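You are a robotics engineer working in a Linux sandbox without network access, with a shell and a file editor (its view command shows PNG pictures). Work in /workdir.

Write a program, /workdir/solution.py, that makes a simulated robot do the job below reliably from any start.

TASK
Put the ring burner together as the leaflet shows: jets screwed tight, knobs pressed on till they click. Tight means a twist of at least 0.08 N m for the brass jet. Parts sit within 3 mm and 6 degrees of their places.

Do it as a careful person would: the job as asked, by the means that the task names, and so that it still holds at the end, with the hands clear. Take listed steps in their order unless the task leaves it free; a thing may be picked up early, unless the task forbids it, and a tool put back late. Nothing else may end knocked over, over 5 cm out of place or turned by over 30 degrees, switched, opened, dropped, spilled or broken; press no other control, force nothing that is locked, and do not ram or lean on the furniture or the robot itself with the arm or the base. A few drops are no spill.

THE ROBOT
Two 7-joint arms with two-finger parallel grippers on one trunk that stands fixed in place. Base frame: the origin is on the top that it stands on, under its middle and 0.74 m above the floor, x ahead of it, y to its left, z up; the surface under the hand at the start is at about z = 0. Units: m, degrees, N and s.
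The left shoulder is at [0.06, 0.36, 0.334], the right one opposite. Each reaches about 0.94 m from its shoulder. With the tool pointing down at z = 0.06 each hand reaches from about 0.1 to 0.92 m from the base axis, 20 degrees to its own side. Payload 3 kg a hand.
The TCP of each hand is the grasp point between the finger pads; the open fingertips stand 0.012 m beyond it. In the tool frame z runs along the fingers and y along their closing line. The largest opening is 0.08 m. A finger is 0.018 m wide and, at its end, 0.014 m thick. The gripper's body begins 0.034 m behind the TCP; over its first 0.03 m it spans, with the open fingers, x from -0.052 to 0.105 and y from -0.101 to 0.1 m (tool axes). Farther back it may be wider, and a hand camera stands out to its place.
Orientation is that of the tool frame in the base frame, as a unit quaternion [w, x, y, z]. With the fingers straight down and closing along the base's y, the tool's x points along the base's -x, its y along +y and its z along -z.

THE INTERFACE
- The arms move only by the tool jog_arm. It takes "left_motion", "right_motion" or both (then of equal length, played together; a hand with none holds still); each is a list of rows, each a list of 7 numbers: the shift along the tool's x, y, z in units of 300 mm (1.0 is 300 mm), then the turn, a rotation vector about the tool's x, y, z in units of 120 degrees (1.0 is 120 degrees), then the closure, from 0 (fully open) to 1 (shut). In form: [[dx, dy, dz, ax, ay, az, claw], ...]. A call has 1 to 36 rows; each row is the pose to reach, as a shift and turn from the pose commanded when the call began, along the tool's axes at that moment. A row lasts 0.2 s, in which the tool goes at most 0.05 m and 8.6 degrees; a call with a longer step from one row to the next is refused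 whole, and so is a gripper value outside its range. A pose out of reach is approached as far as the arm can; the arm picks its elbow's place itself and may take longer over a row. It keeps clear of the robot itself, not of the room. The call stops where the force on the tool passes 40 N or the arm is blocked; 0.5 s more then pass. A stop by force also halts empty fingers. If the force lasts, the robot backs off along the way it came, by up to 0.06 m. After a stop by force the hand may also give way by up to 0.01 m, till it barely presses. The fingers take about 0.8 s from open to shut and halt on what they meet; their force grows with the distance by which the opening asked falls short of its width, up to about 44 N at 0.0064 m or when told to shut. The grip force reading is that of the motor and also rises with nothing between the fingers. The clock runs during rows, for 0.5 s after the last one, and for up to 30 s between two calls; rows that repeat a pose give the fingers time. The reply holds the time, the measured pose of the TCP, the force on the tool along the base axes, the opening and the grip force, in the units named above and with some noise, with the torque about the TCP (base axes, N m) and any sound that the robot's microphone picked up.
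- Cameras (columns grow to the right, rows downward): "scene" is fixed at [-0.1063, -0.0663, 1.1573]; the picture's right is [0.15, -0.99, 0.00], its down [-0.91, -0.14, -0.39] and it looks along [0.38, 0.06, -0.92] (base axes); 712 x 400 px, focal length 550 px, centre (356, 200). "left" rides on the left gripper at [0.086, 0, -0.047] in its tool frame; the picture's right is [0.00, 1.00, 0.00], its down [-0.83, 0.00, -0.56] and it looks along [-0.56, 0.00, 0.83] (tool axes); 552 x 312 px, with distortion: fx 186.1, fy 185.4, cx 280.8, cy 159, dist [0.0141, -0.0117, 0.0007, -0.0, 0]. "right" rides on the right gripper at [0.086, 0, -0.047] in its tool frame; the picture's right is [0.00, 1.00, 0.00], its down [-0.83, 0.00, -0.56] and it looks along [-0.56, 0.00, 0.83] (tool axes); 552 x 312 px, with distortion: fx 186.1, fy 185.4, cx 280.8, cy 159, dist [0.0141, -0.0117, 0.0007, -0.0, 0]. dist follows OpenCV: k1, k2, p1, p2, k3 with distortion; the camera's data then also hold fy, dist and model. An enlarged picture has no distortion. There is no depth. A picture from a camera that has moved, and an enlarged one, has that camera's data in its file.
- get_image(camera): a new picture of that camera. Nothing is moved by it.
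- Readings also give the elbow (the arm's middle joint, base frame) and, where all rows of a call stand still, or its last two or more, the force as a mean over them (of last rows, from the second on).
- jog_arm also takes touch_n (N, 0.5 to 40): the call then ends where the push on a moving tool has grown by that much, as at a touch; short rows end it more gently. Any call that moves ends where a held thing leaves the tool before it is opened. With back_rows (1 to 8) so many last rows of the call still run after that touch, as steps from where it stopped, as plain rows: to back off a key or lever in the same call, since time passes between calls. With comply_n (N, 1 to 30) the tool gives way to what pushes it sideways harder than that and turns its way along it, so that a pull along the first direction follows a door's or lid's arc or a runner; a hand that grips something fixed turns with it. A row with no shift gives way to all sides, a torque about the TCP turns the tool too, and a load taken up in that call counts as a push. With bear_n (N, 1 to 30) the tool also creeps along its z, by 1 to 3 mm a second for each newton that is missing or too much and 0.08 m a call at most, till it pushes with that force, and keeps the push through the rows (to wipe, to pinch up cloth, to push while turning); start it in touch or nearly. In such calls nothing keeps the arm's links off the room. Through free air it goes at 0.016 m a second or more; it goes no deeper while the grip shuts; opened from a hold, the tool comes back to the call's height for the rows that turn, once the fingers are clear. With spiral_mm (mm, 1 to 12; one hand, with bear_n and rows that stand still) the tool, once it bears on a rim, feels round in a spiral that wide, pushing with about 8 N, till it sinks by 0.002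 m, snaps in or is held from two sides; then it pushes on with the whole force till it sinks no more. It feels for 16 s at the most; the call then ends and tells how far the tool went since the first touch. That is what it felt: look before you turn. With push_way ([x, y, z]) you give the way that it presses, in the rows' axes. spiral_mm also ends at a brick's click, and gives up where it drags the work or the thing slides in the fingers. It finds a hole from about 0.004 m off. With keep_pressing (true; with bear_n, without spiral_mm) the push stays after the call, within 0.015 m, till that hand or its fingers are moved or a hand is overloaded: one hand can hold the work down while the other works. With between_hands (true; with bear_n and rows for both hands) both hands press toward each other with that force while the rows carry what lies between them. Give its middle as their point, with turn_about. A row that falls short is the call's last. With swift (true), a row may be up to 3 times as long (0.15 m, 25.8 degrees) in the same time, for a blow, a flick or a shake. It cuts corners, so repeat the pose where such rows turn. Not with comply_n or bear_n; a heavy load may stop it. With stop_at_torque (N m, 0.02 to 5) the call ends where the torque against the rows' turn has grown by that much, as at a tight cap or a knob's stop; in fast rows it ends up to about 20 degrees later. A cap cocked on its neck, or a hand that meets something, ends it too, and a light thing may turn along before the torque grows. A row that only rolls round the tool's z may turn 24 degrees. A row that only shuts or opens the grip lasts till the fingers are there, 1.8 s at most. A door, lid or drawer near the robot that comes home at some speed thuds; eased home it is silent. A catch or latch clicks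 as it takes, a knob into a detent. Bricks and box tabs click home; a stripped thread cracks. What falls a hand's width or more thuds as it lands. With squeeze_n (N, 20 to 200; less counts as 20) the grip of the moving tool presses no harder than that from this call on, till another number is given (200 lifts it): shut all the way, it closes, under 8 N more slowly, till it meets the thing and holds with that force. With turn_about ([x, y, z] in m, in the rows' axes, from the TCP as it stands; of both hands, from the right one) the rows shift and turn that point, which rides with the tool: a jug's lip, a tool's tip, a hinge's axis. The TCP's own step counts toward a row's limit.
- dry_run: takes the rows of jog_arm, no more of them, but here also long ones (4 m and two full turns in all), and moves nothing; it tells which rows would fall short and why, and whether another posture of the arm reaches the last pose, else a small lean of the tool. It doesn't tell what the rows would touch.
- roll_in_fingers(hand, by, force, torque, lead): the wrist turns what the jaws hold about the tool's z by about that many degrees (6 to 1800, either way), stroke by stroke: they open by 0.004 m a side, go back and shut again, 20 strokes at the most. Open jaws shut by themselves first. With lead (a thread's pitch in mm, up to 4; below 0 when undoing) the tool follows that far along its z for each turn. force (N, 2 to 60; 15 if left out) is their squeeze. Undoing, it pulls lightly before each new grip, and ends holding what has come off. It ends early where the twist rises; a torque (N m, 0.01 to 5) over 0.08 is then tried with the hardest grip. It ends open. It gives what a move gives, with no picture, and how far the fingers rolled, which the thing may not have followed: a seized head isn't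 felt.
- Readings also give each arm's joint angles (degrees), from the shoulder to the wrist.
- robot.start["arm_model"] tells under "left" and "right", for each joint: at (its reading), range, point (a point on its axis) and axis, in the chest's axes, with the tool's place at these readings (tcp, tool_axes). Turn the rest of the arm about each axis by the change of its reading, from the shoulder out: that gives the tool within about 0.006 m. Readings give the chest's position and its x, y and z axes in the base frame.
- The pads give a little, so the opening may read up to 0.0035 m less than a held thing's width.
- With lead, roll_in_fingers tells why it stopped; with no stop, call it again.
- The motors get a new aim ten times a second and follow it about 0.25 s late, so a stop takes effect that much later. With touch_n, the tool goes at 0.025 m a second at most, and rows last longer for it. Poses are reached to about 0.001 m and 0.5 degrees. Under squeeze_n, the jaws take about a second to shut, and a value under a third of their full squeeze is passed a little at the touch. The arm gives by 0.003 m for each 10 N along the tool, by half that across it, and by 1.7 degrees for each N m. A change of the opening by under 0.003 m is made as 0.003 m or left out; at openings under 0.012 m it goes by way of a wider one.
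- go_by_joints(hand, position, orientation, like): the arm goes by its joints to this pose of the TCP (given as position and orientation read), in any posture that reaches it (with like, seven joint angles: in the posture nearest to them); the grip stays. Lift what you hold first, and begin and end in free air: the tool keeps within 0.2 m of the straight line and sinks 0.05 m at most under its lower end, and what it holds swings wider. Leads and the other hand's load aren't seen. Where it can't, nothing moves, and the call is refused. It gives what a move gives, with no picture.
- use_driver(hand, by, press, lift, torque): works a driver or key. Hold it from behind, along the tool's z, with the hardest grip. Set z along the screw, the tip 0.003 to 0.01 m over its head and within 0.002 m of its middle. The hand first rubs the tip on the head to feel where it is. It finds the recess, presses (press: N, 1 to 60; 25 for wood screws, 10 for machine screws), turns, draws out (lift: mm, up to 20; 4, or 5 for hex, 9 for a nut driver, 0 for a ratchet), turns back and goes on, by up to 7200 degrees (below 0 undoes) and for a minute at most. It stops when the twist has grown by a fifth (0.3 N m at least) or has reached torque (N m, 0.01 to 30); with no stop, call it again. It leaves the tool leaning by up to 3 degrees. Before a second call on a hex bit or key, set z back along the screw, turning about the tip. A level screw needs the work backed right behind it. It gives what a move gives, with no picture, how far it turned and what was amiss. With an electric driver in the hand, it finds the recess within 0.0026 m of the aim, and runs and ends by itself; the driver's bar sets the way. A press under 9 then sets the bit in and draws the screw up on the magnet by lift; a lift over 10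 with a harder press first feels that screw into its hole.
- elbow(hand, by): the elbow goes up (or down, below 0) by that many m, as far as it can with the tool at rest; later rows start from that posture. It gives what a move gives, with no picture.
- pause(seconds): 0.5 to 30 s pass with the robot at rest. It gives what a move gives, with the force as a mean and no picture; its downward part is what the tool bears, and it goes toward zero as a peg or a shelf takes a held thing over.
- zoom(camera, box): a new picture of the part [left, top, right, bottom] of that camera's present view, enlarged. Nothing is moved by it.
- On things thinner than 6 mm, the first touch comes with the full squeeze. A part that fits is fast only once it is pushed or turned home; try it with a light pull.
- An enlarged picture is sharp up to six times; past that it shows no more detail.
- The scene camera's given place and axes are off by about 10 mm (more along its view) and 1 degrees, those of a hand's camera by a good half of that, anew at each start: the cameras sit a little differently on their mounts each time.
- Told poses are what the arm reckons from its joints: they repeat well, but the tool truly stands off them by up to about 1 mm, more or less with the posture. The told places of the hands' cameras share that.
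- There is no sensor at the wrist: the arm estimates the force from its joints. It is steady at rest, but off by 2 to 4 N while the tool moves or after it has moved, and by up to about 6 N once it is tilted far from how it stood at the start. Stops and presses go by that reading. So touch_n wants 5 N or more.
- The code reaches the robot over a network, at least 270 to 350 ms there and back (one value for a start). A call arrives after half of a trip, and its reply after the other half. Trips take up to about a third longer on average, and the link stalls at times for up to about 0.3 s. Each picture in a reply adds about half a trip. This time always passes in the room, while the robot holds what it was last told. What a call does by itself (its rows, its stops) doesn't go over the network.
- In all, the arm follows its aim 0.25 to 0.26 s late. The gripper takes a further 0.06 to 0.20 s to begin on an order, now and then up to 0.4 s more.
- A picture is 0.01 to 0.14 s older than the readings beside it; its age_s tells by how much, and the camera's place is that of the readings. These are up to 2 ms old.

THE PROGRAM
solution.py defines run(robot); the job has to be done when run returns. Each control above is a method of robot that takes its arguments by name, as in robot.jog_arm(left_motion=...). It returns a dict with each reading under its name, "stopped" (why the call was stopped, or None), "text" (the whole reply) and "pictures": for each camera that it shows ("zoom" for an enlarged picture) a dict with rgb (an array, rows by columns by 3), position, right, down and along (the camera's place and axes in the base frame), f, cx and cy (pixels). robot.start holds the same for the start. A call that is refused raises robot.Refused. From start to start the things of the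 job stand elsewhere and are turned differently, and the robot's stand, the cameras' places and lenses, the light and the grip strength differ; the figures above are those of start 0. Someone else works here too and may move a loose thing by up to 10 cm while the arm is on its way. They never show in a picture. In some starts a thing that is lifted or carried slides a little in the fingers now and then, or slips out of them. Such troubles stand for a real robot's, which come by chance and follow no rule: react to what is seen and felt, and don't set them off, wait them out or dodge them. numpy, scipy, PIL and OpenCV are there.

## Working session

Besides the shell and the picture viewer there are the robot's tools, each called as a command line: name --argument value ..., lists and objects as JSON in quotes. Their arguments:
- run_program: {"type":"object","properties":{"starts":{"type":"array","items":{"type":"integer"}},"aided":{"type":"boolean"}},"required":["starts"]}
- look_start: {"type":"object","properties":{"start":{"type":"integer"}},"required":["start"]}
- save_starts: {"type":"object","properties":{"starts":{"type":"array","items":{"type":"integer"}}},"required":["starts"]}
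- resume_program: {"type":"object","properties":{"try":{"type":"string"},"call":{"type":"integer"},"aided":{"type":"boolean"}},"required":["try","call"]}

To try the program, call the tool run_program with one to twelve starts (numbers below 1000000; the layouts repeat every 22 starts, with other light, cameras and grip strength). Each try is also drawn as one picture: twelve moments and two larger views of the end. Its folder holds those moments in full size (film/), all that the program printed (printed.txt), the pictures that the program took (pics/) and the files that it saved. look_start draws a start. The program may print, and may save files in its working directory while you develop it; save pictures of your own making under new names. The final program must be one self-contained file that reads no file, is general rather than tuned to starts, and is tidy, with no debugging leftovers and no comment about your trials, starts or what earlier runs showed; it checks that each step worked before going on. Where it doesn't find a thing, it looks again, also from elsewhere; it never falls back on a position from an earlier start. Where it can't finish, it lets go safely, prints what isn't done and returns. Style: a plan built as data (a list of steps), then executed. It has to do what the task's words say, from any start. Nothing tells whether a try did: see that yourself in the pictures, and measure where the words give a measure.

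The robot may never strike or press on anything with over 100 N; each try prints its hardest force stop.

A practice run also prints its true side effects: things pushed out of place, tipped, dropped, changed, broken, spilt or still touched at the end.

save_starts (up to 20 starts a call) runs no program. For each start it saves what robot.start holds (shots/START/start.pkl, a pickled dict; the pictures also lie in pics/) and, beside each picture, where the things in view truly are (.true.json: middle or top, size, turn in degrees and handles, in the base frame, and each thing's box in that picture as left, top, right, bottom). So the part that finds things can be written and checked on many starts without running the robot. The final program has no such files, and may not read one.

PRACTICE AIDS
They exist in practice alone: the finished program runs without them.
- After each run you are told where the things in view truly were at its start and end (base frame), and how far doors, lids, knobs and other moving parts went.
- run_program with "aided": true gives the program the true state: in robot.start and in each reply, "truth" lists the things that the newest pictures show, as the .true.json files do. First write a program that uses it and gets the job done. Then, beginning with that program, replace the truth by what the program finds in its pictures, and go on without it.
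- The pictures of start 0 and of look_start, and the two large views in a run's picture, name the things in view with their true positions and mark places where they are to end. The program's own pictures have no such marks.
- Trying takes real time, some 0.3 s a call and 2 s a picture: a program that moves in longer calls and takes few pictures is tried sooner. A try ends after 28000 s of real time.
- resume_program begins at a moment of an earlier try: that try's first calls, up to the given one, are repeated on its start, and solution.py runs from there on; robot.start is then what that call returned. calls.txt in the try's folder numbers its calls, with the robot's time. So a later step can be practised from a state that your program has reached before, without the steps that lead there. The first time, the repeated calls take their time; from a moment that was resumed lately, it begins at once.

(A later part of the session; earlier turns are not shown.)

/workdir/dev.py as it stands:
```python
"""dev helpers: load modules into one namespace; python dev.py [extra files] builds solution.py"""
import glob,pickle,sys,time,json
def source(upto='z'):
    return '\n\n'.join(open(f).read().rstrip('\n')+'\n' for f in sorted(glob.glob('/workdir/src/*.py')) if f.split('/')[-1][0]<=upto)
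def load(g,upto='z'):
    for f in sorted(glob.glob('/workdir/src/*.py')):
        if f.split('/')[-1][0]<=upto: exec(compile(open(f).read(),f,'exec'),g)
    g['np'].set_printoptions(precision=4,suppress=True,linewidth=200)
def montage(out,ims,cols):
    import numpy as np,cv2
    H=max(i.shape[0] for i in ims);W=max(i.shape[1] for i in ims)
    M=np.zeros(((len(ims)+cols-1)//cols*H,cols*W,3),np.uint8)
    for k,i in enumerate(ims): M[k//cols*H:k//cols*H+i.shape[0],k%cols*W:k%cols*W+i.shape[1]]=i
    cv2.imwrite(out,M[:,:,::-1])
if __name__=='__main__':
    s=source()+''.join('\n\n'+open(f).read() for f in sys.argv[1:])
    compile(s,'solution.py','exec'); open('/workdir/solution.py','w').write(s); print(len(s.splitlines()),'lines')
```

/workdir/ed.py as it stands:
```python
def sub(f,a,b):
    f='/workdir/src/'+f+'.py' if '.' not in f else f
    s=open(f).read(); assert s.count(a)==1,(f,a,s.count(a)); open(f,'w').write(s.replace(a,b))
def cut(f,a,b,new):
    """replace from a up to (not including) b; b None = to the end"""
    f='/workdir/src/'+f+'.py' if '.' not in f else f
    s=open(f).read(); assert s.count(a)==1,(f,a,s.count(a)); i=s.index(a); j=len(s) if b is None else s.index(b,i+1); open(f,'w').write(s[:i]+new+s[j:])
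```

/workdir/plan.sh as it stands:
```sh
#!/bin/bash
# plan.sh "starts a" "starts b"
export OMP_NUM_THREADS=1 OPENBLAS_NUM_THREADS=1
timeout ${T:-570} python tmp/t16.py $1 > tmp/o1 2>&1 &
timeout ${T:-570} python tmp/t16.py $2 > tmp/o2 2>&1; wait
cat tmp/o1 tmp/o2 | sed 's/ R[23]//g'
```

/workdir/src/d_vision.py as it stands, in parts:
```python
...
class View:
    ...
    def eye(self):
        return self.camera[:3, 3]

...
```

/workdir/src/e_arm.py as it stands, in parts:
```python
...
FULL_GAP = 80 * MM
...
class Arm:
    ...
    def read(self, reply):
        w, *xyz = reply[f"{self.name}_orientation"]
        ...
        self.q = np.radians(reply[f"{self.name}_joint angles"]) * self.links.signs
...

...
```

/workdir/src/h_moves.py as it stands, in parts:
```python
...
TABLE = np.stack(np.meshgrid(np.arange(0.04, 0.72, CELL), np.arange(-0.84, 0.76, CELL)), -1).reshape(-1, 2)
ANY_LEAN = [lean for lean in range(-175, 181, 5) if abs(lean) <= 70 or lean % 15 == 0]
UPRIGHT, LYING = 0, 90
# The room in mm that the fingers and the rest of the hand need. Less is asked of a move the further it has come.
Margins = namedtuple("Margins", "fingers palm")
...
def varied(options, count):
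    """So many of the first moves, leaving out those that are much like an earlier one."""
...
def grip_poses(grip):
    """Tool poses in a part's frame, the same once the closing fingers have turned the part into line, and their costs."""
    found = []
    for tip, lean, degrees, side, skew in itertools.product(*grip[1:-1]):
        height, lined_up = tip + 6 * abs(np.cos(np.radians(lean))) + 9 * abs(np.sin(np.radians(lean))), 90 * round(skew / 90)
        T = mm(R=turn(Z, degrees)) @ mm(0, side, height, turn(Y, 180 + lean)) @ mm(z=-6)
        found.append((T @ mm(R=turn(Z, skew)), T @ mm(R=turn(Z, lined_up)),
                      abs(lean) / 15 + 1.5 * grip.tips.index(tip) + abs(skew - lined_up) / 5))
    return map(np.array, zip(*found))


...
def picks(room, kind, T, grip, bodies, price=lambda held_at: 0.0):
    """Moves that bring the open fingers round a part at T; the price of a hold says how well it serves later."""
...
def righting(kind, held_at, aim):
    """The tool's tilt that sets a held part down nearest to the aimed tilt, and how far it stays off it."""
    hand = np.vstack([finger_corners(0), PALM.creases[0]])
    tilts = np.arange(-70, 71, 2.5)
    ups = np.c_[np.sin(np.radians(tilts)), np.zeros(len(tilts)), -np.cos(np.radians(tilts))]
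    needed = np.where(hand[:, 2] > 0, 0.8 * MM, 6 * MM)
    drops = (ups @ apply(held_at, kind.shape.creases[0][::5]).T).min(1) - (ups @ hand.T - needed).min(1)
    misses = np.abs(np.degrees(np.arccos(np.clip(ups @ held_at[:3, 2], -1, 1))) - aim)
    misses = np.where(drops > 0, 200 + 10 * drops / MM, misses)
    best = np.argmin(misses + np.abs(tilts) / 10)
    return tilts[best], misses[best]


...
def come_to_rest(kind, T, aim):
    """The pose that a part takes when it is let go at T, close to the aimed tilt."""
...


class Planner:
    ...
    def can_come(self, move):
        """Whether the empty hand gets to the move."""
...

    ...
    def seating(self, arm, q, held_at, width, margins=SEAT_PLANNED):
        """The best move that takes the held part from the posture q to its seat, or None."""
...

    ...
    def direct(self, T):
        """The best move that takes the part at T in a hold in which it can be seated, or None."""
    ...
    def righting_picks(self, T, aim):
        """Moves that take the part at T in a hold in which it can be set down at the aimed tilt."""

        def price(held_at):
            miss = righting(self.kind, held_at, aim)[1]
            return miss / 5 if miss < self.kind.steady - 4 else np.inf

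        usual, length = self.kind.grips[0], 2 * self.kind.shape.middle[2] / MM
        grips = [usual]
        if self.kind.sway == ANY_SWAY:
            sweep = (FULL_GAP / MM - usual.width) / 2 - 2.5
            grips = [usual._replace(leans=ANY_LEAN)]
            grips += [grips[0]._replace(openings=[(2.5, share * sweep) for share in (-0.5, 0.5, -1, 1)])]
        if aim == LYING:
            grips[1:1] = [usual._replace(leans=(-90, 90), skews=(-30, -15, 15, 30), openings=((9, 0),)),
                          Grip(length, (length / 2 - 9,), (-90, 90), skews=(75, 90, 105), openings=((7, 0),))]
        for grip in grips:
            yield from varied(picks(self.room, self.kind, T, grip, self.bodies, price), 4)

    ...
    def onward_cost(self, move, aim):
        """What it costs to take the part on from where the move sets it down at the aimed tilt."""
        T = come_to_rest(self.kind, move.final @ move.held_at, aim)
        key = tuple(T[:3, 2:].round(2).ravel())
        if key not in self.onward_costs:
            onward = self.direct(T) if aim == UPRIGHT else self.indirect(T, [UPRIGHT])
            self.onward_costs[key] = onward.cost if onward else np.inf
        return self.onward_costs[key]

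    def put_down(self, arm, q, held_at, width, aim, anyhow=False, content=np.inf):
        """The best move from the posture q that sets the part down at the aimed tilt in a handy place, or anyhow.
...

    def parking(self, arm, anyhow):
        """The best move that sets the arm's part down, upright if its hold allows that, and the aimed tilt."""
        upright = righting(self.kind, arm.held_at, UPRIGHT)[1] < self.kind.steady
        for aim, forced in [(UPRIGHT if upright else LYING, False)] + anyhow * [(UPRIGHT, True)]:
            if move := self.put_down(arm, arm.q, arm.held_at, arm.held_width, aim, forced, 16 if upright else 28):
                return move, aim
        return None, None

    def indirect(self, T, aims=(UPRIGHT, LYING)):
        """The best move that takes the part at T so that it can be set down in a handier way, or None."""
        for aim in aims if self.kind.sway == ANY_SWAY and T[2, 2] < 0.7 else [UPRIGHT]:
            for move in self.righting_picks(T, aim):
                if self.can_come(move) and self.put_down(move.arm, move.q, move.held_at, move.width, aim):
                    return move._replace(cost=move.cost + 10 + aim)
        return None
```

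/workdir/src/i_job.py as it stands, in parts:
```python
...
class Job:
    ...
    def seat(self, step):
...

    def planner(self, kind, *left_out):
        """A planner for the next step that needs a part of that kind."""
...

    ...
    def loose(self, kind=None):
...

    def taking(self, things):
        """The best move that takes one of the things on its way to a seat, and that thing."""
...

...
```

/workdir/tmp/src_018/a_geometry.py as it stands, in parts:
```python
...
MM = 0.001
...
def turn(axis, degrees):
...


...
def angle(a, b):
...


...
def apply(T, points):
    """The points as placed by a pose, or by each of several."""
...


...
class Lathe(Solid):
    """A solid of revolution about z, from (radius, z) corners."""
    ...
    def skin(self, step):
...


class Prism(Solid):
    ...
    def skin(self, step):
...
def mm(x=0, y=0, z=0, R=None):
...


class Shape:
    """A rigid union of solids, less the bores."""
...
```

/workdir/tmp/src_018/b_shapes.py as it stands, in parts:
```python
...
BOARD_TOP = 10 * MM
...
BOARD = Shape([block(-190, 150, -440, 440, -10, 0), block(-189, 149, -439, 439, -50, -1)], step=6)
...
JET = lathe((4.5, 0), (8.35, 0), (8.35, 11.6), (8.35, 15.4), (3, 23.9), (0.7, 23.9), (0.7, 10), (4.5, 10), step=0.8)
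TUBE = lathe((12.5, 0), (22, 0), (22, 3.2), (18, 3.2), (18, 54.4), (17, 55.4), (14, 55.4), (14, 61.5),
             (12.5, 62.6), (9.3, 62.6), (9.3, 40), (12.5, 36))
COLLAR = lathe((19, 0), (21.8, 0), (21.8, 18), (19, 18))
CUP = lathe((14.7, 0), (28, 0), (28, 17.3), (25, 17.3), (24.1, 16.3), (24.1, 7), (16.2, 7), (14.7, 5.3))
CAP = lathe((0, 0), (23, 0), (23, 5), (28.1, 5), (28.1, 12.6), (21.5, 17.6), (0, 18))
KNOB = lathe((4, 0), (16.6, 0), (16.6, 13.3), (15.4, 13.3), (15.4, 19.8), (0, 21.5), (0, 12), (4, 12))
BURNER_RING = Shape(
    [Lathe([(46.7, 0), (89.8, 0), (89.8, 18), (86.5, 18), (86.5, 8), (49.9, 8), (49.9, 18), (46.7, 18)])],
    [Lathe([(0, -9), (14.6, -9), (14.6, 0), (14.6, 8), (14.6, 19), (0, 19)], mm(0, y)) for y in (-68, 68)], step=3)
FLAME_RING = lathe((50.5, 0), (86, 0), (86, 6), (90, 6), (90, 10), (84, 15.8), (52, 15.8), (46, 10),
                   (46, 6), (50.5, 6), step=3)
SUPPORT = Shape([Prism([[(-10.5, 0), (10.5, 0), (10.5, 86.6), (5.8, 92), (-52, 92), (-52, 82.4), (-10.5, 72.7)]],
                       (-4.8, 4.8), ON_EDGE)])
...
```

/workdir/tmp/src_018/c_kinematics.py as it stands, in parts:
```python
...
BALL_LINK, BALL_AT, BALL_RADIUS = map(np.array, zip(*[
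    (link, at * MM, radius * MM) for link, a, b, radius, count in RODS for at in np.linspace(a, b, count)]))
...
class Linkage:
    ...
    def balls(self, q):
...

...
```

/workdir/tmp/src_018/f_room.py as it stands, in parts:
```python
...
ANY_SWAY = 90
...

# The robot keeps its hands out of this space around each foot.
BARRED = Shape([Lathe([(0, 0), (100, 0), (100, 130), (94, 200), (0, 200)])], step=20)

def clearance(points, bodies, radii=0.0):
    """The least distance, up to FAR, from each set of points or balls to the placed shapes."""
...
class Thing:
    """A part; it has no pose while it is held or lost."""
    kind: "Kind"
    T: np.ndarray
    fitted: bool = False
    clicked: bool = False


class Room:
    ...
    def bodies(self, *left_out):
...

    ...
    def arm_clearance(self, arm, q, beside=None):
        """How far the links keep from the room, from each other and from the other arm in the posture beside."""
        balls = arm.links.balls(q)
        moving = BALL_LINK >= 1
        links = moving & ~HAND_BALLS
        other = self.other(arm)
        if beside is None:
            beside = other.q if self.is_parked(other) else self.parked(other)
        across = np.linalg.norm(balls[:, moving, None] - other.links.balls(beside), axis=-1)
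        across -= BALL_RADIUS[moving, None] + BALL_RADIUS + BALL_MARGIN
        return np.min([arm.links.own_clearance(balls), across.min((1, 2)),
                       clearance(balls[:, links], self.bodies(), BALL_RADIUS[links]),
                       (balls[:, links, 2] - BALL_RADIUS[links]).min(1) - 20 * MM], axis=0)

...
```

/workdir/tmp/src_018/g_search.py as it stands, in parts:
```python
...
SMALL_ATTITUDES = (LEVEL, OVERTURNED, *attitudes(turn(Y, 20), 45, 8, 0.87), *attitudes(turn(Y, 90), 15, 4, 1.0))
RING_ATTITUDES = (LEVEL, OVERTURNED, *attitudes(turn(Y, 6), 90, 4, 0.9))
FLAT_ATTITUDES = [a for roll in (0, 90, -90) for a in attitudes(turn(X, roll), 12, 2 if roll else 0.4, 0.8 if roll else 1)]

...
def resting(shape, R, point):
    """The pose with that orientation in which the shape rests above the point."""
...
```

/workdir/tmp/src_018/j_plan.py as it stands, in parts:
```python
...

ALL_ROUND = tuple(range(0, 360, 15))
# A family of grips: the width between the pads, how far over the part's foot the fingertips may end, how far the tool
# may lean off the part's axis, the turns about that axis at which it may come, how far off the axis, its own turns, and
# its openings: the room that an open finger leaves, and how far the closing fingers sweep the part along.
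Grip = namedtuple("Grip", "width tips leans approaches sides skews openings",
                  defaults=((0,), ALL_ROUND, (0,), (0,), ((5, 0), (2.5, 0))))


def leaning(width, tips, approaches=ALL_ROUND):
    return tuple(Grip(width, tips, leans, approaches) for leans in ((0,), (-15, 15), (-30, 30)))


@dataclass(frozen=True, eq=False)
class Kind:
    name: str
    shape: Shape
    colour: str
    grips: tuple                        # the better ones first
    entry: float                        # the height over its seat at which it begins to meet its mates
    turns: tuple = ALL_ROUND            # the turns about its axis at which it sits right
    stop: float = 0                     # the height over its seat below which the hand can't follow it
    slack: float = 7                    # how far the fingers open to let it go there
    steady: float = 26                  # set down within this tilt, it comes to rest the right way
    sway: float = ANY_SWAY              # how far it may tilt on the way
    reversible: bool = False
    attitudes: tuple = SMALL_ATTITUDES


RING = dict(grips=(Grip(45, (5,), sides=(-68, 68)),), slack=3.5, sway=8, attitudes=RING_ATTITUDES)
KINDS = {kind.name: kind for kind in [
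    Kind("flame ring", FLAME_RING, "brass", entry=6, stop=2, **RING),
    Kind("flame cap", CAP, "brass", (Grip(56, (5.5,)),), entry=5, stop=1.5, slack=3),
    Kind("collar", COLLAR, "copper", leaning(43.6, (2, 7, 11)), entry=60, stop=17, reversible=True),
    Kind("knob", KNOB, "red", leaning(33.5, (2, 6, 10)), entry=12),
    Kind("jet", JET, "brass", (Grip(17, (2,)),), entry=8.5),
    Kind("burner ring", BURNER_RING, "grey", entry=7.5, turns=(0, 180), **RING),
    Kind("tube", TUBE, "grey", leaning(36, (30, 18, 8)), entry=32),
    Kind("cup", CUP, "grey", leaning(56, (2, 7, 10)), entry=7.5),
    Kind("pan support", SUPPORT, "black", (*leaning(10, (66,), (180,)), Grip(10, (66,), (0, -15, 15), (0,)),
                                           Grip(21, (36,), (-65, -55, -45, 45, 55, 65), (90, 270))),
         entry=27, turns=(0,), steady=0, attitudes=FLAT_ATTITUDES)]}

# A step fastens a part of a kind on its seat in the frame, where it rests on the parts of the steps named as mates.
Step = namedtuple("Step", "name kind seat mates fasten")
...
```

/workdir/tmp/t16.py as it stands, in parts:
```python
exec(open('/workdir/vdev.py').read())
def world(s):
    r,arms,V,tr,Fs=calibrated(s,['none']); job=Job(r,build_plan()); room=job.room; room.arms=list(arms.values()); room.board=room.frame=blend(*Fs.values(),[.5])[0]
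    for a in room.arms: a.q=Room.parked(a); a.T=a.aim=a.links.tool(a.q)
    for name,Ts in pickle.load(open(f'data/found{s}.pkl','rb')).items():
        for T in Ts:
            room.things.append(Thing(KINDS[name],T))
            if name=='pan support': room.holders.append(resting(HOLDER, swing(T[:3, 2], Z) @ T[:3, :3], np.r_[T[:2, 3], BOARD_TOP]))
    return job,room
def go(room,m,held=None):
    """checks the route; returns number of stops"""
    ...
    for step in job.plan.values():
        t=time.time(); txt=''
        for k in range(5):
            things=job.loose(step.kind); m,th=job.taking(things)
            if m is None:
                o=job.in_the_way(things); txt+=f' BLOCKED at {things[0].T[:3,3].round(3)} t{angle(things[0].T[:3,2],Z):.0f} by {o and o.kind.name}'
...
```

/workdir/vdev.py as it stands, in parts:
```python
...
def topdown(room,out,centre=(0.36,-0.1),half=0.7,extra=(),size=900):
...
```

```bash
cd /workdir && cat > tmp/p2.py <<'EOF'
import sys; sys.path.insert(0,'/workdir')
from ed import *
sub('f_room','''# The robot keeps its hands out of this space around each foot.
BARRED =''','''# The robot keeps its arms out of this space around the pole, and its hands out of this one around each foot.
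TRUNK = Shape([Lathe([(0, 0), (60, 0), (60, 950), (0, 950)])], step=30)
BARRED =''')
sub('f_room','clearance(balls[:, links], self.bodies(), BALL_RADIUS[links]),','clearance(balls[:, links], self.bodies() + [(TRUNK, np.eye(4))], BALL_RADIUS[links]),')
sub('g_search','''FLAT_ATTITUDES = [a for roll in (0, 90, -90) for a in attitudes(turn(X, roll), 12, 2 if roll else 0.4, 0.8 if roll else 1)]''',
'''# A pan support stands, lies on a face, or rests on its back, on its top or on both its ends.
SUPPORT_ATTITUDES = attitudes(np.eye(3), 12, 0.4, 1) + [
    attitude for axis, degrees in ((X, 90), (X, -90), (Y, 90), (Y, 180), (Y, -63.3))
    for attitude in attitudes(turn(axis, degrees), 12, 4 if axis is X else 2, 0.8)]''')
sub('h_moves','''    for tip, lean, degrees, side, skew in''','''    for tip, lean, degrees, aside, skew in''')
sub('h_moves','mm(0, side, height,','mm(*aside, height,')
sub('h_moves','ANY_LEAN = [lean for lean in range(-175, 181, 5) if abs(lean) <= 70 or lean % 15 == 0]\n','')
cut('h_moves','''        usual, length = self.kind.grips[0]''','''            yield from varied(picks(''','''        for grip in self.kind.regrips[aim]:
''')
sub('h_moves','self.direct(T) if aim == UPRIGHT else self.indirect(T, [UPRIGHT])','self.direct(T) if aim == min(self.kind.regrips) else self.indirect(T, [UPRIGHT])')
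cut('h_moves','    def parking(self','            for move in self.righting_picks','''    def parking(self, arm, anyhow):
        """The best move that sets the arm's part down, upright if its hold allows that, and the aimed tilt."""
        aims = sorted(self.kind.regrips)
        aim = next((aim for aim in aims if righting(self.kind, arm.held_at, aim)[1] < self.kind.steady), aims[0])
        for aim, forced in [(aim, False)] + anyhow * [(aims[0], True)]:
            if move := self.put_down(arm, arm.q, arm.held_at, arm.held_width, aim, forced, 16 if aim == aims[0] else 28):
                return move, aim
        return None, None

    def indirect(self, T, aims=(UPRIGHT, LYING)):
        """The best move that takes the part at T so that it can be set down in a handier way, or None."""
        for aim in filter(self.kind.regrips.get, aims if T[2, 2] < 0.7 else [UPRIGHT]):
''')
cut('j_plan','ALL_ROUND = ','# A step fastens','''ALL_ROUND = tuple(range(0, 360, 15))
ANY_LEAN = [lean for lean in range(-175, 181, 5) if abs(lean) <= 70 or lean % 15 == 0]
# A family of grips: the width between the pads, how far over the part's foot the fingertips may end, how far the tool
# may lean off the part's axis, the turns about that axis at which it may come, how far off the axis, its own turns, and
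# its openings: the room that an open finger leaves, and how far the closing fingers sweep the part along.
Grip = namedtuple("Grip", "width tips leans approaches asides skews openings",
                  defaults=((0,), ALL_ROUND, ((0, 0),), (0,), ((5, 0), (2.5, 0))))


def leaning(width, tips, approaches=ALL_ROUND):
    return tuple(Grip(width, tips, leans, approaches) for leans in ((0,), (-15, 15), (-30, 30)))


@dataclass(frozen=True, eq=False)
class Kind:
    name: str
    shape: Shape
    colour: str
    grips: tuple                        # those in which it can be seated, the better ones first
    regrips: dict                       # for each tilt at which it may be set down, the grips that take it for that
    entry: float                        # the height over its seat at which it begins to meet its mates
    turns: tuple = ALL_ROUND            # the turns about its axis at which it sits right
    stop: float = 0                     # the height over its seat below which the hand can't follow it
    slack: float = 7                    # how far the fingers open to let it go there
    sway: float = ANY_SWAY              # how far it may tilt on the way
    reversible: bool = False
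    attitudes: tuple = SMALL_ATTITUDES


def small(name, shape, colour, grips, **others):
    """A kind of round part that fits between the fingers and may lie any way."""
    usual, length = grips[0], 2 * shape.middle[2] / MM
    sweep = (FULL_GAP / MM - usual.width) / 2 - 2.5
    leaned = usual._replace(leans=ANY_LEAN)
    swept = leaned._replace(openings=[(2.5, share * sweep) for share in (-0.5, 0.5, -1, 1)])
    skewed = usual._replace(leans=(-90, 90), skews=(-30, -15, 15, 30), openings=((9, 0),))
    endwise = Grip(length, (length / 2 - 9,), (-90, 90), skews=(75, 90, 105), openings=((7, 0),))
    return Kind(name, shape, colour, grips, {UPRIGHT: (leaned, swept), LYING: (leaned, skewed, endwise, swept)}, **others)


def ring(name, shape, colour, **others):
    """A kind of large, heavy ring, which is taken across its band and kept level."""
    grips = (Grip(45, (5,), asides=((0, -68), (0, 68))),)
    return Kind(name, shape, colour, grips, {UPRIGHT: grips}, slack=3.5, sway=8, attitudes=RING_ATTITUDES, **others)


SUPPORT_GRIPS = (*leaning(10, (66,), (180,)), Grip(10, (66,), (0, -15, 15), (0,)),
                 Grip(21, (36,), (-65, -55, -45, 45, 55, 65), (90, 270)),
                 Grip(10, (74,), (35, 45), (180,), ((25, 0), (35, 0))))
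SUPPORT_REGRIPS = (Grip(21, (50, 36, 20), (-90, 90), (90, 270)), Grip(10, (66, 45, 20), ANY_LEAN, (0, 180)))
KINDS = {kind.name: kind for kind in [
    ring("flame ring", FLAME_RING, "brass", entry=6, stop=2),
    small("flame cap", CAP, "brass", (Grip(56, (5.5,)),), entry=5, stop=1.5, slack=3),
    small("collar", COLLAR, "copper", leaning(43.6, (2, 7, 11)), entry=60, stop=17, reversible=True),
    small("knob", KNOB, "red", leaning(33.5, (2, 6, 10)), entry=12),
    small("jet", JET, "brass", (Grip(17, (2,)),), entry=8.5),
    ring("burner ring", BURNER_RING, "grey", entry=7.5, turns=(0, 180)),
    small("tube", TUBE, "grey", leaning(36, (30, 18, 8)), entry=32),
    small("cup", CUP, "grey", leaning(56, (2, 7, 10)), entry=7.5),
    Kind("pan support", SUPPORT, "black", SUPPORT_GRIPS, {LYING: SUPPORT_REGRIPS}, entry=27, turns=(0,),
         attitudes=SUPPORT_ATTITUDES)]}

''')
s=open('/workdir/src/h_moves.py').read().replace('self.kind.steady','STEADY'); open('/workdir/src/h_moves.py','w').write(s)
sub('h_moves','UPRIGHT, LYING = 0, 90\n','''# The tilts at which a part may be set down; let go within STEADY degrees of one, it comes to rest at it.
UPRIGHT, LYING, STEADY = 0, 90, 26
''')
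EOF
python tmp/p2.py && python dev.py && cat > tmp/t30.py <<'EOF'
__name__='x'; exec(open('/workdir/tmp/t16.py').read())
names=['face+','face-','back','head','bridge']; Rs=[turn(X,90),turn(X,-90),turn(Y,90),turn(Y,180),turn(Y,-63.3)]
rng=np.random.default_rng(int(sys.argv[1]))
for trial in range(int(sys.argv[2])):
    s=int(rng.integers(22)); job,room=world(s); n=int(rng.integers(1,5)); a=trial%5
    for step in job.plan.values():
        if step.name==f'pan support {n}': break
        th=job.loose(step.kind)[0]; th.T=job.seat(step); th.fitted=True; job.done[step.name]=th
    th=job.loose(step.kind)[0]; th.T=None
    while True:
        p=np.r_[rng.uniform(.22,.48),room.frame[1,3]+rng.uniform(-.42,.0),0]; p[2]=BOARD_TOP
        T=resting(SUPPORT,turn(Z,rng.uniform(0,360))@Rs[a],p)
        if clearance(apply(T,SUPPORT.skin()),[b for b in room.bodies() if b[0] is not BOARD])>0 and np.hypot(*(p-room.frame[:3,3])[:2])>.13: break
    th.T=T; t=time.time(); txt=f'{s} {names[a]} n{n} ({p[0]:.2f},{p[1]-room.frame[1,3]:.2f})'
    for k in range(4):
        m,_=job.taking([th])
        if m is None: txt+=' BLOCKED'; break
        arm=m.arm; arm.gap=m.gap; r=go(room,m); arm.held,arm.held_at,arm.held_width=th,m.held_at,m.width; arm.gap=m.width; th.T=None
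        txt+=f' {arm.name[0]}{m.cost:.0f}/t{angle(m.final[:3,2],-Z):.0f}/w{m.width*1000:.0f}/lean{angle(m.held_at[:3,2],-Z):.0f}'
        m2=job.seating(arm)
        if m2: txt+=f' SEAT{m2.cost:.0f}'; break
        m2,aim=job.planner(th.kind).parking(arm,True)
        if not m2: txt+=' NOPLACE'; break
        go(room,m2); th.T=come_to_rest(th.kind,m2.final@arm.held_at,aim); arm.held=None; txt+=f' down(x up {th.T[2,0]:.1f})'
        if th.T[2,0]>.7: th.T=resting(SUPPORT,turn(Z,np.degrees(np.arctan2(-th.T[1,2],-th.T[0,2])))@Rs[4],np.r_[apply(th.T,SUPPORT.middle)[:2],BOARD_TOP])
    print(txt,f'{time.time()-t:.0f}s',flush=True)
EOF
export OMP_NUM_THREADS=1 OPENBLAS_NUM_THREADS=1; (timeout 550 python tmp/t30.py 1 20 > tmp/o1 2>&1 &  timeout 550 python tmp/t30.py 2 20 > tmp/o2 2>&1; wait); cat tmp/o1 tmp/o2 | sort -k2,2
```

```text
2137 lines
                                  ~~~~^^^^^^^^^^^^^^^^^^^^^^^^^^^^^^^^^^^^
                                  ~~~~^^^^^^^^^^^^^^^^^^^^^^^^^^^^^^^^^^^^
                          weakref_slot)
                          weakref_slot)
                  ~~~~^^^^^^^^^^^^^^^^^^^^^^^^^^^^^^^^^^^^
                  ~~~~^^^^^^^^^^^^^^^^^^^^^^^^^^^^^^^^^^^^
                 ^^^^^^^^^^^^
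                 ^^^^^^^^^^^^
                 _is_kw_only))):
                 _is_kw_only))):
         ^^^^^^^^^^^^^^^^^^^^^^^^^^^^^^^^^^^^^^^^
         ^^^^^^^^^^^^^^^^^^^^^^^^^^^^^^^^^^^^^^^^
        ~~~~~~~~^^^^^^^^^^^^^^^^^^^^^^^^^^^^^^^^^^^^^^^^^^^^^
        ~~~~~~~~^^^^^^^^^^^^^^^^^^^^^^^^^^^^^^^^^^^^^^^^^^^^^
     ~~~~~~~~~^^^^^^^^^^
     ~~~~~~~~~^^^^^^^^^^
    @dataclass(eq=False)
    @dataclass(eq=False)
  File "/workdir/dev.py", line 7, in load
  File "/workdir/dev.py", line 7, in load
  File "/workdir/src/f_room.py", line 46, in <module>
  File "/workdir/src/f_room.py", line 46, in <module>
  File "/workdir/tmp/t30.py", line 1, in <module>
  File "/workdir/tmp/t30.py", line 1, in <module>
  File "<string>", line 1, in <module>
  File "<string>", line 1, in <module>
  File "<string>", line 2, in <module>
  File "<string>", line 2, in <module>
AttributeError: 'NoneType' object has no attribute '__dict__'. Did you mean: '__dir__'?
AttributeError: 'NoneType' object has no attribute '__dict__'. Did you mean: '__dir__'?
Traceback (most recent call last):
Traceback (most recent call last):
```

```bash
cd /workdir && python - <<'EOF'
from ed import *
sub('f_room','kind: "Kind"','kind: object')
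EOF
export OMP_NUM_THREADS=1 OPENBLAS_NUM_THREADS=1; (timeout 550 python tmp/t30.py 1 20 > tmp/o1 2>&1 &  timeout 550 python tmp/t30.py 2 20 > tmp/o2 2>&1; wait); cat tmp/o1 tmp/o2 | sort -k2,2
```

```text
       ~~~~~~~~~~~~~~~~~~~~^^^
  File "/workdir/tmp/t30.py", line 8, in <module>
Traceback (most recent call last):
10 back n3 (0.44,-0.17) r112/t15/w10/lean105 down(x up -1.0) l19/t45/w10/lean45 SEAT5 23s
18 back n3 (0.34,-0.36) r113/t15/w10/lean105 down(x up -1.0) l21/t45/w10/lean45 SEAT5 24s
18 back n4 (0.37,-0.16) BLOCKED 0s
19 back n1 (0.38,-0.30) r18/t45/w10/lean45 SEAT3 0s
5 back n4 (0.44,-0.26) r111/t0/w10/lean90 down(x up -1.0) l19/t45/w10/lean45 SEAT4 10s
7 back n2 (0.40,-0.37) r20/t45/w10/lean45 SEAT4 0s
1 bridge n1 (0.45,-0.22) r15/t48/w10/lean15 SEAT6 5s
10 bridge n2 (0.36,-0.30) r110/t2/w10/lean65 SEAT6 3s
17 bridge n3 (0.44,-0.24) r12/t33/w10/lean30 SEAT3 0s
2 bridge n1 (0.22,-0.30) BLOCKED 0s
21 bridge n1 (0.27,-0.17) l109/t12/w10/lean75 down(x up 1.0) l6/t63/w10/lean0 SEAT5 6s
21 bridge n4 (0.43,-0.40) r14/t33/w10/lean30 SEAT3 5s
10 face+ n3 (0.47,-0.36) BLOCKED 2s
13 face+ n4 (0.34,-0.29) BLOCKED 0s
18 face+ n2 (0.23,-0.30) BLOCKED 0s
2 face+ n1 (0.44,-0.38) BLOCKED 2s
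7 face+ n4 (0.42,-0.16) BLOCKED 3s
9 face+ n3 (0.44,-0.21) BLOCKED 3s
11 face- n2 (0.38,-0.21) BLOCKED 2s
13 face- n2 (0.23,-0.13) BLOCKED 2s
16 face- n2 (0.32,-0.20) BLOCKED 2s
5 face- n2 (0.36,-0.41) BLOCKED 1s
6 face- n3 (0.40,-0.26) BLOCKED 3s
9 face- n1 (0.36,-0.23) BLOCKED 3s
10 head n4 (0.24,-0.33) r114/t60/w10/lean120 down(x up 1.0) l5/t63/w10/lean0 SEAT2 5s
12 head n4 (0.28,-0.13) BLOCKED 0s
17 head n3 (0.42,-0.25) r115/t45/w10/lean135 down(x up -1.0) l20/t45/w10/lean45 SEAT6 8s
19 head n1 (0.29,-0.10) BLOCKED 10s
21 head n1 (0.39,-0.25) r115/t45/w10/lean135 down(x up 1.0) l11/t63/w10/lean0 SEAT5 9s
7 head n4 (0.35,-0.21) r114/t60/w10/lean120 down(x up -1.0) l19/t45/w10/lean45 SEAT4 23s
IndexError: list index out of range
    th=job.loose(step.kind)[0]; th.T=job.seat(step); th.fitted=True; job.done[step.name]=th
```

```bash
cd /workdir && cat > tmp/p3.py <<'EOF'
import sys; sys.path.insert(0,'/workdir')
from ed import *
sub('h_moves','''# The tilts at which a part may be set down; let go within STEADY degrees of one, it comes to rest at it.
UPRIGHT, LYING, STEADY = 0, 90, 26
''','''UPRIGHT, LYING = 0, 90
''')
sub('h_moves','miss < STEADY - 4','miss < 0.85 * self.kind.regrips[aim].play')
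sub('h_moves','if miss >= STEADY and','if miss >= self.kind.regrips[aim].play and')
sub('h_moves','for grip in self.kind.regrips[aim]:','for grip in self.kind.regrips[aim].grips:')
sub('h_moves','self.direct(T) if aim == min(self.kind.regrips) else','self.direct(T) if aim == UPRIGHT else')
sub('h_moves','np.arange(-70, 71, 2.5)','np.arange(-70, 71)')
cut('h_moves','''        aims = sorted(self.kind.regrips)''','''                return move, aim''','''        aims = [aim for aim, regrip in self.kind.regrips.items() if righting(self.kind, arm.held_at, aim)[1] < regrip.play]
        for aim, forced in [(aim, False) for aim in aims[:1]] + anyhow * [(min(aims, default=UPRIGHT), True)]:
            if move := self.put_down(arm, arm.q, arm.held_at, arm.held_width, aim, forced, 16 if aim == UPRIGHT else 28):
''')
sub('j_plan','''

def leaning(''','''# A way of setting a part down: how many degrees off the aimed tilt it may be let go, and the grips that take it for that.
Regrip = namedtuple("Regrip", "play grips")


def leaning(''')
sub('j_plan','for each tilt at which it may be set down, the grips that take it for that','the ways of setting it down, by their tilts')
sub('j_plan','''    return Kind(name, shape, colour, grips, {UPRIGHT: (leaned, swept), LYING: (leaned, skewed, endwise, swept)}, **others)''',
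'''    regrips = {UPRIGHT: Regrip(26, (leaned, swept)), LYING: Regrip(26, (leaned, skewed, endwise, swept))}
    return Kind(name, shape, colour, grips, regrips, **others)''')
sub('j_plan','''{UPRIGHT: grips}, slack=3.5, sway=8, attitudes=RING_ATTITUDES, **others)''','''{UPRIGHT: Regrip(26, grips)}, slack=3.5, sway=8,
                attitudes=RING_ATTITUDES, **others)''')
cut('j_plan','SUPPORT_GRIPS = ','KINDS = ','''SUPPORT_GRIPS = (*leaning(10, (66,), (180,)), Grip(10, (66,), (0, -15, 15), (0,)),
                 Grip(10, (74,), (35, 45), (180,), ((25, 0), (35, 0))))
BY_FACES = Grip(10, (66, 45, 20), ANY_LEAN, (0, 180))
BY_EDGES = Grip(21, (42, 30), (-65, -55, -45, 45, 55, 65), (90, 270), ((-4, 0), (4, 0)))
SUPPORT_REGRIPS = {UPRIGHT: Regrip(3, (BY_FACES, BY_EDGES)),
                   LYING: Regrip(26, (BY_FACES, Grip(21, (45, 30, 10), (-105, -90, -75, 75, 90, 105), (90, 270))))}
''')
sub('j_plan','{LYING: SUPPORT_REGRIPS}','SUPPORT_REGRIPS')
sub('tmp/t30.py',"        th=job.loose(step.kind)[0]; th.T=job.seat(step)","        th=(job.loose(step.kind) or [Thing(step.kind,None)])[0]; th.T=job.seat(step)")
sub('tmp/t30.py',"txt+=f' down(x up {th.T[2,0]:.1f})'","txt+=f' down{aim}(x up {th.T[2,0]:.1f})'")
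EOF
python tmp/p3.py; export OMP_NUM_THREADS=1 OPENBLAS_NUM_THREADS=1; (timeout 550 python tmp/t30.py 1 20 > tmp/o1 2>&1 &  timeout 550 python tmp/t30.py 2 20 > tmp/o2 2>&1; wait); cat tmp/o1 tmp/o2 | sort -k2,2
```

```text
10 back n1 (0.38,-0.26) r111/t0/w10/lean90 down90(x up -1.0) r16/t45/w10/lean45 SEAT3 7s
10 back n3 (0.44,-0.17) r112/t15/w10/lean105 down90(x up -1.0) r23/t55/w10/lean35 down0(x up 0.0) r5/t0/w10/lean0 SEAT3 24s
15 back n3 (0.31,-0.23) r112/t30/w10/lean120 down90(x up -1.0) l19/t45/w10/lean45 SEAT5 9s
18 back n3 (0.34,-0.36) r113/t15/w10/lean105 down90(x up -1.0) l19/t45/w10/lean45 SEAT5 8s
18 back n4 (0.37,-0.16) BLOCKED 1s
19 back n1 (0.38,-0.30) r16/t45/w10/lean45 SEAT3 0s
5 back n4 (0.44,-0.26) r111/t0/w10/lean90 down90(x up -1.0) l17/t45/w10/lean45 SEAT4 11s
7 back n2 (0.40,-0.37) r18/t45/w10/lean45 SEAT4 1s
1 bridge n1 (0.45,-0.22) r15/t48/w10/lean15 SEAT6 4s
10 bridge n2 (0.36,-0.30) r21/t7/w10/lean70 down0(x up -0.0) l3/t0/w10/lean0 SEAT2 2s
17 bridge n3 (0.44,-0.24) r12/t33/w10/lean30 SEAT3 0s
19 bridge n1 (0.48,-0.32) r15/t43/w10/lean20 down0(x up -0.0) l4/t0/w10/lean0 SEAT3 22s
19 bridge n4 (0.46,-0.13) l13/t33/w10/lean30 SEAT3 1s
2 bridge n1 (0.22,-0.30) BLOCKED 1s
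21 bridge n1 (0.27,-0.17) l20/t8/w10/lean55 down0(x up -0.0) l5/t0/w10/lean0 SEAT5 3s
21 bridge n4 (0.43,-0.40) r14/t33/w10/lean30 SEAT3 5s
10 face+ n3 (0.47,-0.36) r19/t25/w21/lean65 down0(x up 0.0) r6/t0/w10/lean0 SEAT3 2s
13 face+ n4 (0.34,-0.29) r20/t25/w21/lean65 down0(x up -0.0) l4/t0/w10/lean0 SEAT2 2s
18 face+ n2 (0.23,-0.30) BLOCKED 0s
2 face+ n1 (0.44,-0.38) r19/t25/w21/lean65 down0(x up 0.0) r12/t15/w10/lean15 SEAT7 4s
20 face+ n1 (0.37,-0.41) r115/t0/w21/lean90 down90(x up 0.0) r21/t25/w21/lean65 down0(x up 0.0) r6/t0/w10/lean0 SEAT4 6s
6 face+ n1 (0.29,-0.10) BLOCKED 0s
7 face+ n4 (0.42,-0.16) r21/t45/w21/lean45 down0(x up -0.0) r4/t0/w10/lean0 SEAT3 4s
9 face+ n3 (0.44,-0.21) r23/t35/w21/lean55 down0(x up -0.0) r5/t0/w10/lean0 SEAT2 2s
11 face- n2 (0.38,-0.21) r112/t0/w21/lean90 down90(x up -0.0) r20/t45/w21/lean45 down0(x up 0.0) l5/t0/w10/lean0 SEAT2 6s
13 face- n2 (0.23,-0.13) l114/t0/w21/lean90 down90(x up -0.0) l19/t45/w21/lean45 down0(x up -0.0) l4/t0/w10/lean0 SEAT2 8s
16 face- n2 (0.32,-0.20) l115/t0/w21/lean90 down90(x up -0.0) l22/t35/w21/lean55 down0(x up -0.0) l5/t0/w10/lean0 SEAT2 14s
17 face- n1 (0.34,-0.17) l113/t0/w21/lean90 down90(x up -0.0) l20/t25/w21/lean65 down0(x up 0.0) r7/t0/w10/lean0 SEAT5 16s
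5 face- n2 (0.36,-0.41) r19/t45/w21/lean45 down0(x up 0.0) l5/t0/w10/lean0 SEAT1 2s
6 face- n3 (0.40,-0.26) r22/t35/w21/lean55 down0(x up -0.0) l4/t0/w10/lean0 SEAT3 3s
9 face- n1 (0.36,-0.23) r24/t35/w21/lean55 down0(x up 0.0) l4/t0/w10/lean0 SEAT4 3s
9 face- n4 (0.44,-0.39) r19/t45/w21/lean45 down0(x up -0.0) r4/t0/w10/lean0 SEAT1 5s
10 head n4 (0.24,-0.33) r114/t60/w10/lean120 down90(x up 1.0) r16/t18/w10/lean45 SEAT3 7s
11 head n3 (0.43,-0.28) r117/t30/w10/lean150 down90(x up 1.0) r9/t48/w10/lean15 SEAT4 4s
12 head n4 (0.28,-0.13) BLOCKED 1s
17 head n3 (0.42,-0.25) r114/t45/w10/lean135 down90(x up -1.0) l18/t45/w10/lean45 SEAT6 12s
19 head n1 (0.29,-0.10) l115/t45/w10/lean135 down90(x up 1.0) l16/t18/w10/lean45 down0(x up -0.0) l4/t0/w10/lean0 SEAT3 11s
21 head n1 (0.39,-0.25) r115/t45/w10/lean135 down90(x up 1.0) l17/t3/w10/lean60 down0(x up -0.0) r6/t0/w10/lean0 SEAT7 8s
3 head n1 (0.30,-0.18) l121/t15/w10/lean165 down90(x up 1.0) r17/t8/w10/lean55 down0(x up -0.0) l10/t0/w10/lean0 SEAT5 15s
7 head n4 (0.35,-0.21) r114/t60/w10/lean120 down90(x up -1.0) r24/t55/w10/lean35 down0(x up 0.0) l4/t0/w10/lean0 SEAT3 7s
```

```bash
cd /workdir && ./plan.sh "0 1 2 3 4 5 6 7 8 9 10" "11 12 13 14 15 16 17 18 19 20 21" | sed 's/|[a-z ]* [lr][0-9]\b\(\/t15\)\?\(|[a-z ]* [lr][0-9]\b\(\/t15\)\?\)*|/|/g' | cut -c1-520
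```

```text
== 0 69s jet l3|jet l110 down90 r26/t25 down0 l3|jet r114/t18 down90 r24/t35 down0 r4|tube r116 down90 r20/t15 down0 r3|collar r12/t15|collar l21/t41 down0 r5|support l11|support r12/t30|knob r16/t30
== 1 47s jet r4|jet r25/t19 down0 r6|jet r27/t50 SWEEP down0 l4|collar r13/t30|support l12|support r11/t15|support r11/t16|support r12/t31|knob l10/t15|knob l24/t30 down0 l7 RVIA
== 2 89s jet r6|jet r25/t38 down0 r5|jet r27/t36 RVIA down0 l4|collar r6/t18|collar l11/t9|support r13/t15|support r13/t15|support r11/t15|support r11/t15|knob r18/t18 down0 l10|knob r20/t38 down0 l5
== 3 89s jet r23/t31 down0 l5|jet r111/t15 down90 r23/t50 down0 l4|jet l112/t16 down90 r24/t15 down0 r5|tube r10/t30|support l12|support r11/t16|support r11/t16|support r12/t30|knob l18/t30
== 4 98s jet r21/t30 down0 l3|jet r112/t15 down90 r27/t15 SWEEP down0 r5|jet r114/t15 down90 r26/t15 down0 l3|support r13/t16|support r13/t15|support r11/t15|support r10/t15|knob r17/t30 down0 l10|knob r18/t35 down0 l5
== 5 60s jet r25/t13 down0 l4|jet r25/t37 down0 l4|jet r25/t45 SWEEP down0 l4|tube l112/t30 down90 r16/t60|support l13|support r11/t15|support r11/t15|support r12/t31|knob l7
== 6 74s jet r4|jet r24/t36 down0 l3|jet l108 down90 r27/t15 down0 l4|tube r117 down90 l17/t50 down0 r3|collar r15/t30|support l11|support r12/t30|knob l10/t10
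== 11 79s jet r6|jet r25/t18 down0 r6|jet r29/t36 down0 l4|support r13/t16|support r13/t15|support r11/t15|support r11/t15|knob r20/t40 down0 l10|knob BLOCKED at [ 0.168 -0.272  0.   ] t0 by None
== 12 55s jet l25/t19 down0 r4|jet r26/t14 down0 l5|jet r28/t22 SWEEP down0 l4|collar l11/t15|support r15/t30|support r12/t16|support r14/t29|support r12/t30|knob l13
== 13 43s jet r27/t18 SWEEP down0 r5|jet r34/t13 SWEEP down0 l5|jet r37/t17 SWEEP down0 r5|tube r11/t30|support l13|support r11/t15|support r12/t16|support r12/t14|knob r20/t30 down0 l5
== 14 117s jet r22/t28 down0 r5|jet r23/t35 down0 r6|jet r120/t47 down90 r26/t35 down0 l3|collar r7/t23|collar l10/t15|support r12/t15|support r13/t15|support r11/t16|support r11/t16|knob r17/t25 down0 l8/t15 36s|knob l33/t25 SWEEP down0 l5 31s
== 15 80s jet r25/t23 down0 l4|jet r29/t39 down0 r5|jet r113/t15 down90 l23/t20 down0 l3|tube r5/t18|tube r10/t15|collar l10/t15|support r13/t16|support r13/t15|support r11/t15|support r11/t15|knob l12/t15|knob r21/t45 down0 l5
== 16 60s jet r26/t22 down0 r5|jet l32/t23 SWEEP down0 r4|jet r33/t37 SWEEP down0 r5|tube r11/t30|collar r5/t19|support l13|support r11/t15|support r11/t15|support r12/t14|knob l21/t30 down0 l7
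== 17 61s jet r4|jet l23/t25 down0 l4|jet l117 down90 l25/t15 down0 r3|collar r10/t15|collar l14/t47|support l11|support r12/t30|knob r6
```

```bash
cd /workdir && python - <<'EOF'
from ed import *
sub('tmp/t16.py',"        t=time.time(); txt=''\n","""        t=time.time(); txt=''
        if os.environ.get('ONLY') and os.environ['ONLY'] not in step.name:
            th=job.loose(step.kind)[0]; th.T=job.seat(step); th.fitted=True; job.done[step.name]=th; continue
""")
sub('tmp/t16.py',"def world(s):","import os; exec(os.environ.get('SET',''))\ndef world(s):")
EOF
export OMP_NUM_THREADS=1 OPENBLAS_NUM_THREADS=1
(ONLY=knob SET="seatings.__defaults__=(Margins(-1.2,3),); Planner.seating.__defaults__=(Margins(-1.2,3),)" timeout 500 python tmp/t16.py 1 2 4 11 13 14 > tmp/o1 2>&1 &
ONLY=knob SET="TRUNK=Shape([Lathe([(0,0),(20,0),(20,950),(0,950)])],step=30)" timeout 500 python tmp/t16.py 1 2 4 11 13 14 > tmp/o2 2>&1; wait); cat tmp/o1; echo; cat tmp/o2
```

```text
== 1 13s knob l10/t15 R2|knob l24/t30 down0 R2 l7 RVIA
== 2 26s knob r18/t18 down0 l10|knob r20/t38 down0 l5
== 4 20s knob r17/t30 down0 l10|knob r18/t35 down0 l5
== 11 32s knob r20/t40 down0 l10|knob BLOCKED at [ 0.168 -0.272  0.   ] t0 by None
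== 13 9s knob l8 R2 R2|knob r20/t30 down0 l5 R2
== 14 70s knob r16/t25 down0 l8/t15 38s|knob l33/t25 SWEEP down0 R2 l5 R2 32s

== 1 12s knob l7 R2 R2|knob l24/t30 down0 R2 l7 RVIA
== 2 24s knob r18/t18 down0 l10|knob r20/t38 down0 l5
== 4 20s knob r17/t30 down0 l10|knob r18/t35 down0 l5
== 11 32s knob r20/t40 down0 l10|knob BLOCKED at [ 0.168 -0.272  0.   ] t0 by None
== 13 8s knob l7 R2|knob r20/t30 down0 l8
== 14 70s knob r16/t25 down0 l7 37s|knob l33/t25 R2 SWEEP down0 R2 l5 R3 32s
```

```bash
cd /workdir && export OMP_NUM_THREADS=1 OPENBLAS_NUM_THREADS=1; cat > tmp/t31.py <<'EOF'
__name__='x'; exec(open('/workdir/tmp/t16.py').read())
job,room=world(11)
for step in job.plan.values():
    if 'knob' in step.name: break
    th=job.loose(step.kind)[0]; th.T=job.seat(step); th.fitted=True; job.done[step.name]=th
for th in job.loose(): print(th.T[:3,3],th.T[:3,2])
th=min(job.loose(),key=lambda t:t.T[0,3]); room.things=[t for t in room.things if t.fitted or t is th]
P=job.planner(th.kind,th); print('direct',P.direct(th.T) is not None)
for g in th.kind.regrips[UPRIGHT].grips:
    M=list(itertools.islice(picks(room,th.kind,th.T,g,P.bodies),30)); print(len(M))
    for m in M[:12]: print(m.arm.name,round(m.cost,1),m.final[:3,2],np.degrees(m.q).round(),righting(th.kind,m.held_at,0),P.can_come(m))
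topdown(room,'tmp/v.png',(0.25,-0.2),0.35)
EOF
python tmp/t31.py; mv src src_new; cp -r tmp/src_018 src; sed -i 's/kind: "Kind"/kind: object/' src/f_room.py; ONLY=knob timeout 300 python tmp/t16.py 11 ; rm -r src; mv src_new src
```

```text
[ 0.1727 -0.4571 -0.0003] [0.0015 0.0015 1.    ]
[ 0.1681 -0.2721  0.0004] [-0.0008 -0.0005  1.    ]
direct False
0
0
== 11 27s knob r20/t40 down0 l10|knob l24/t15 R2 SWEEP
```

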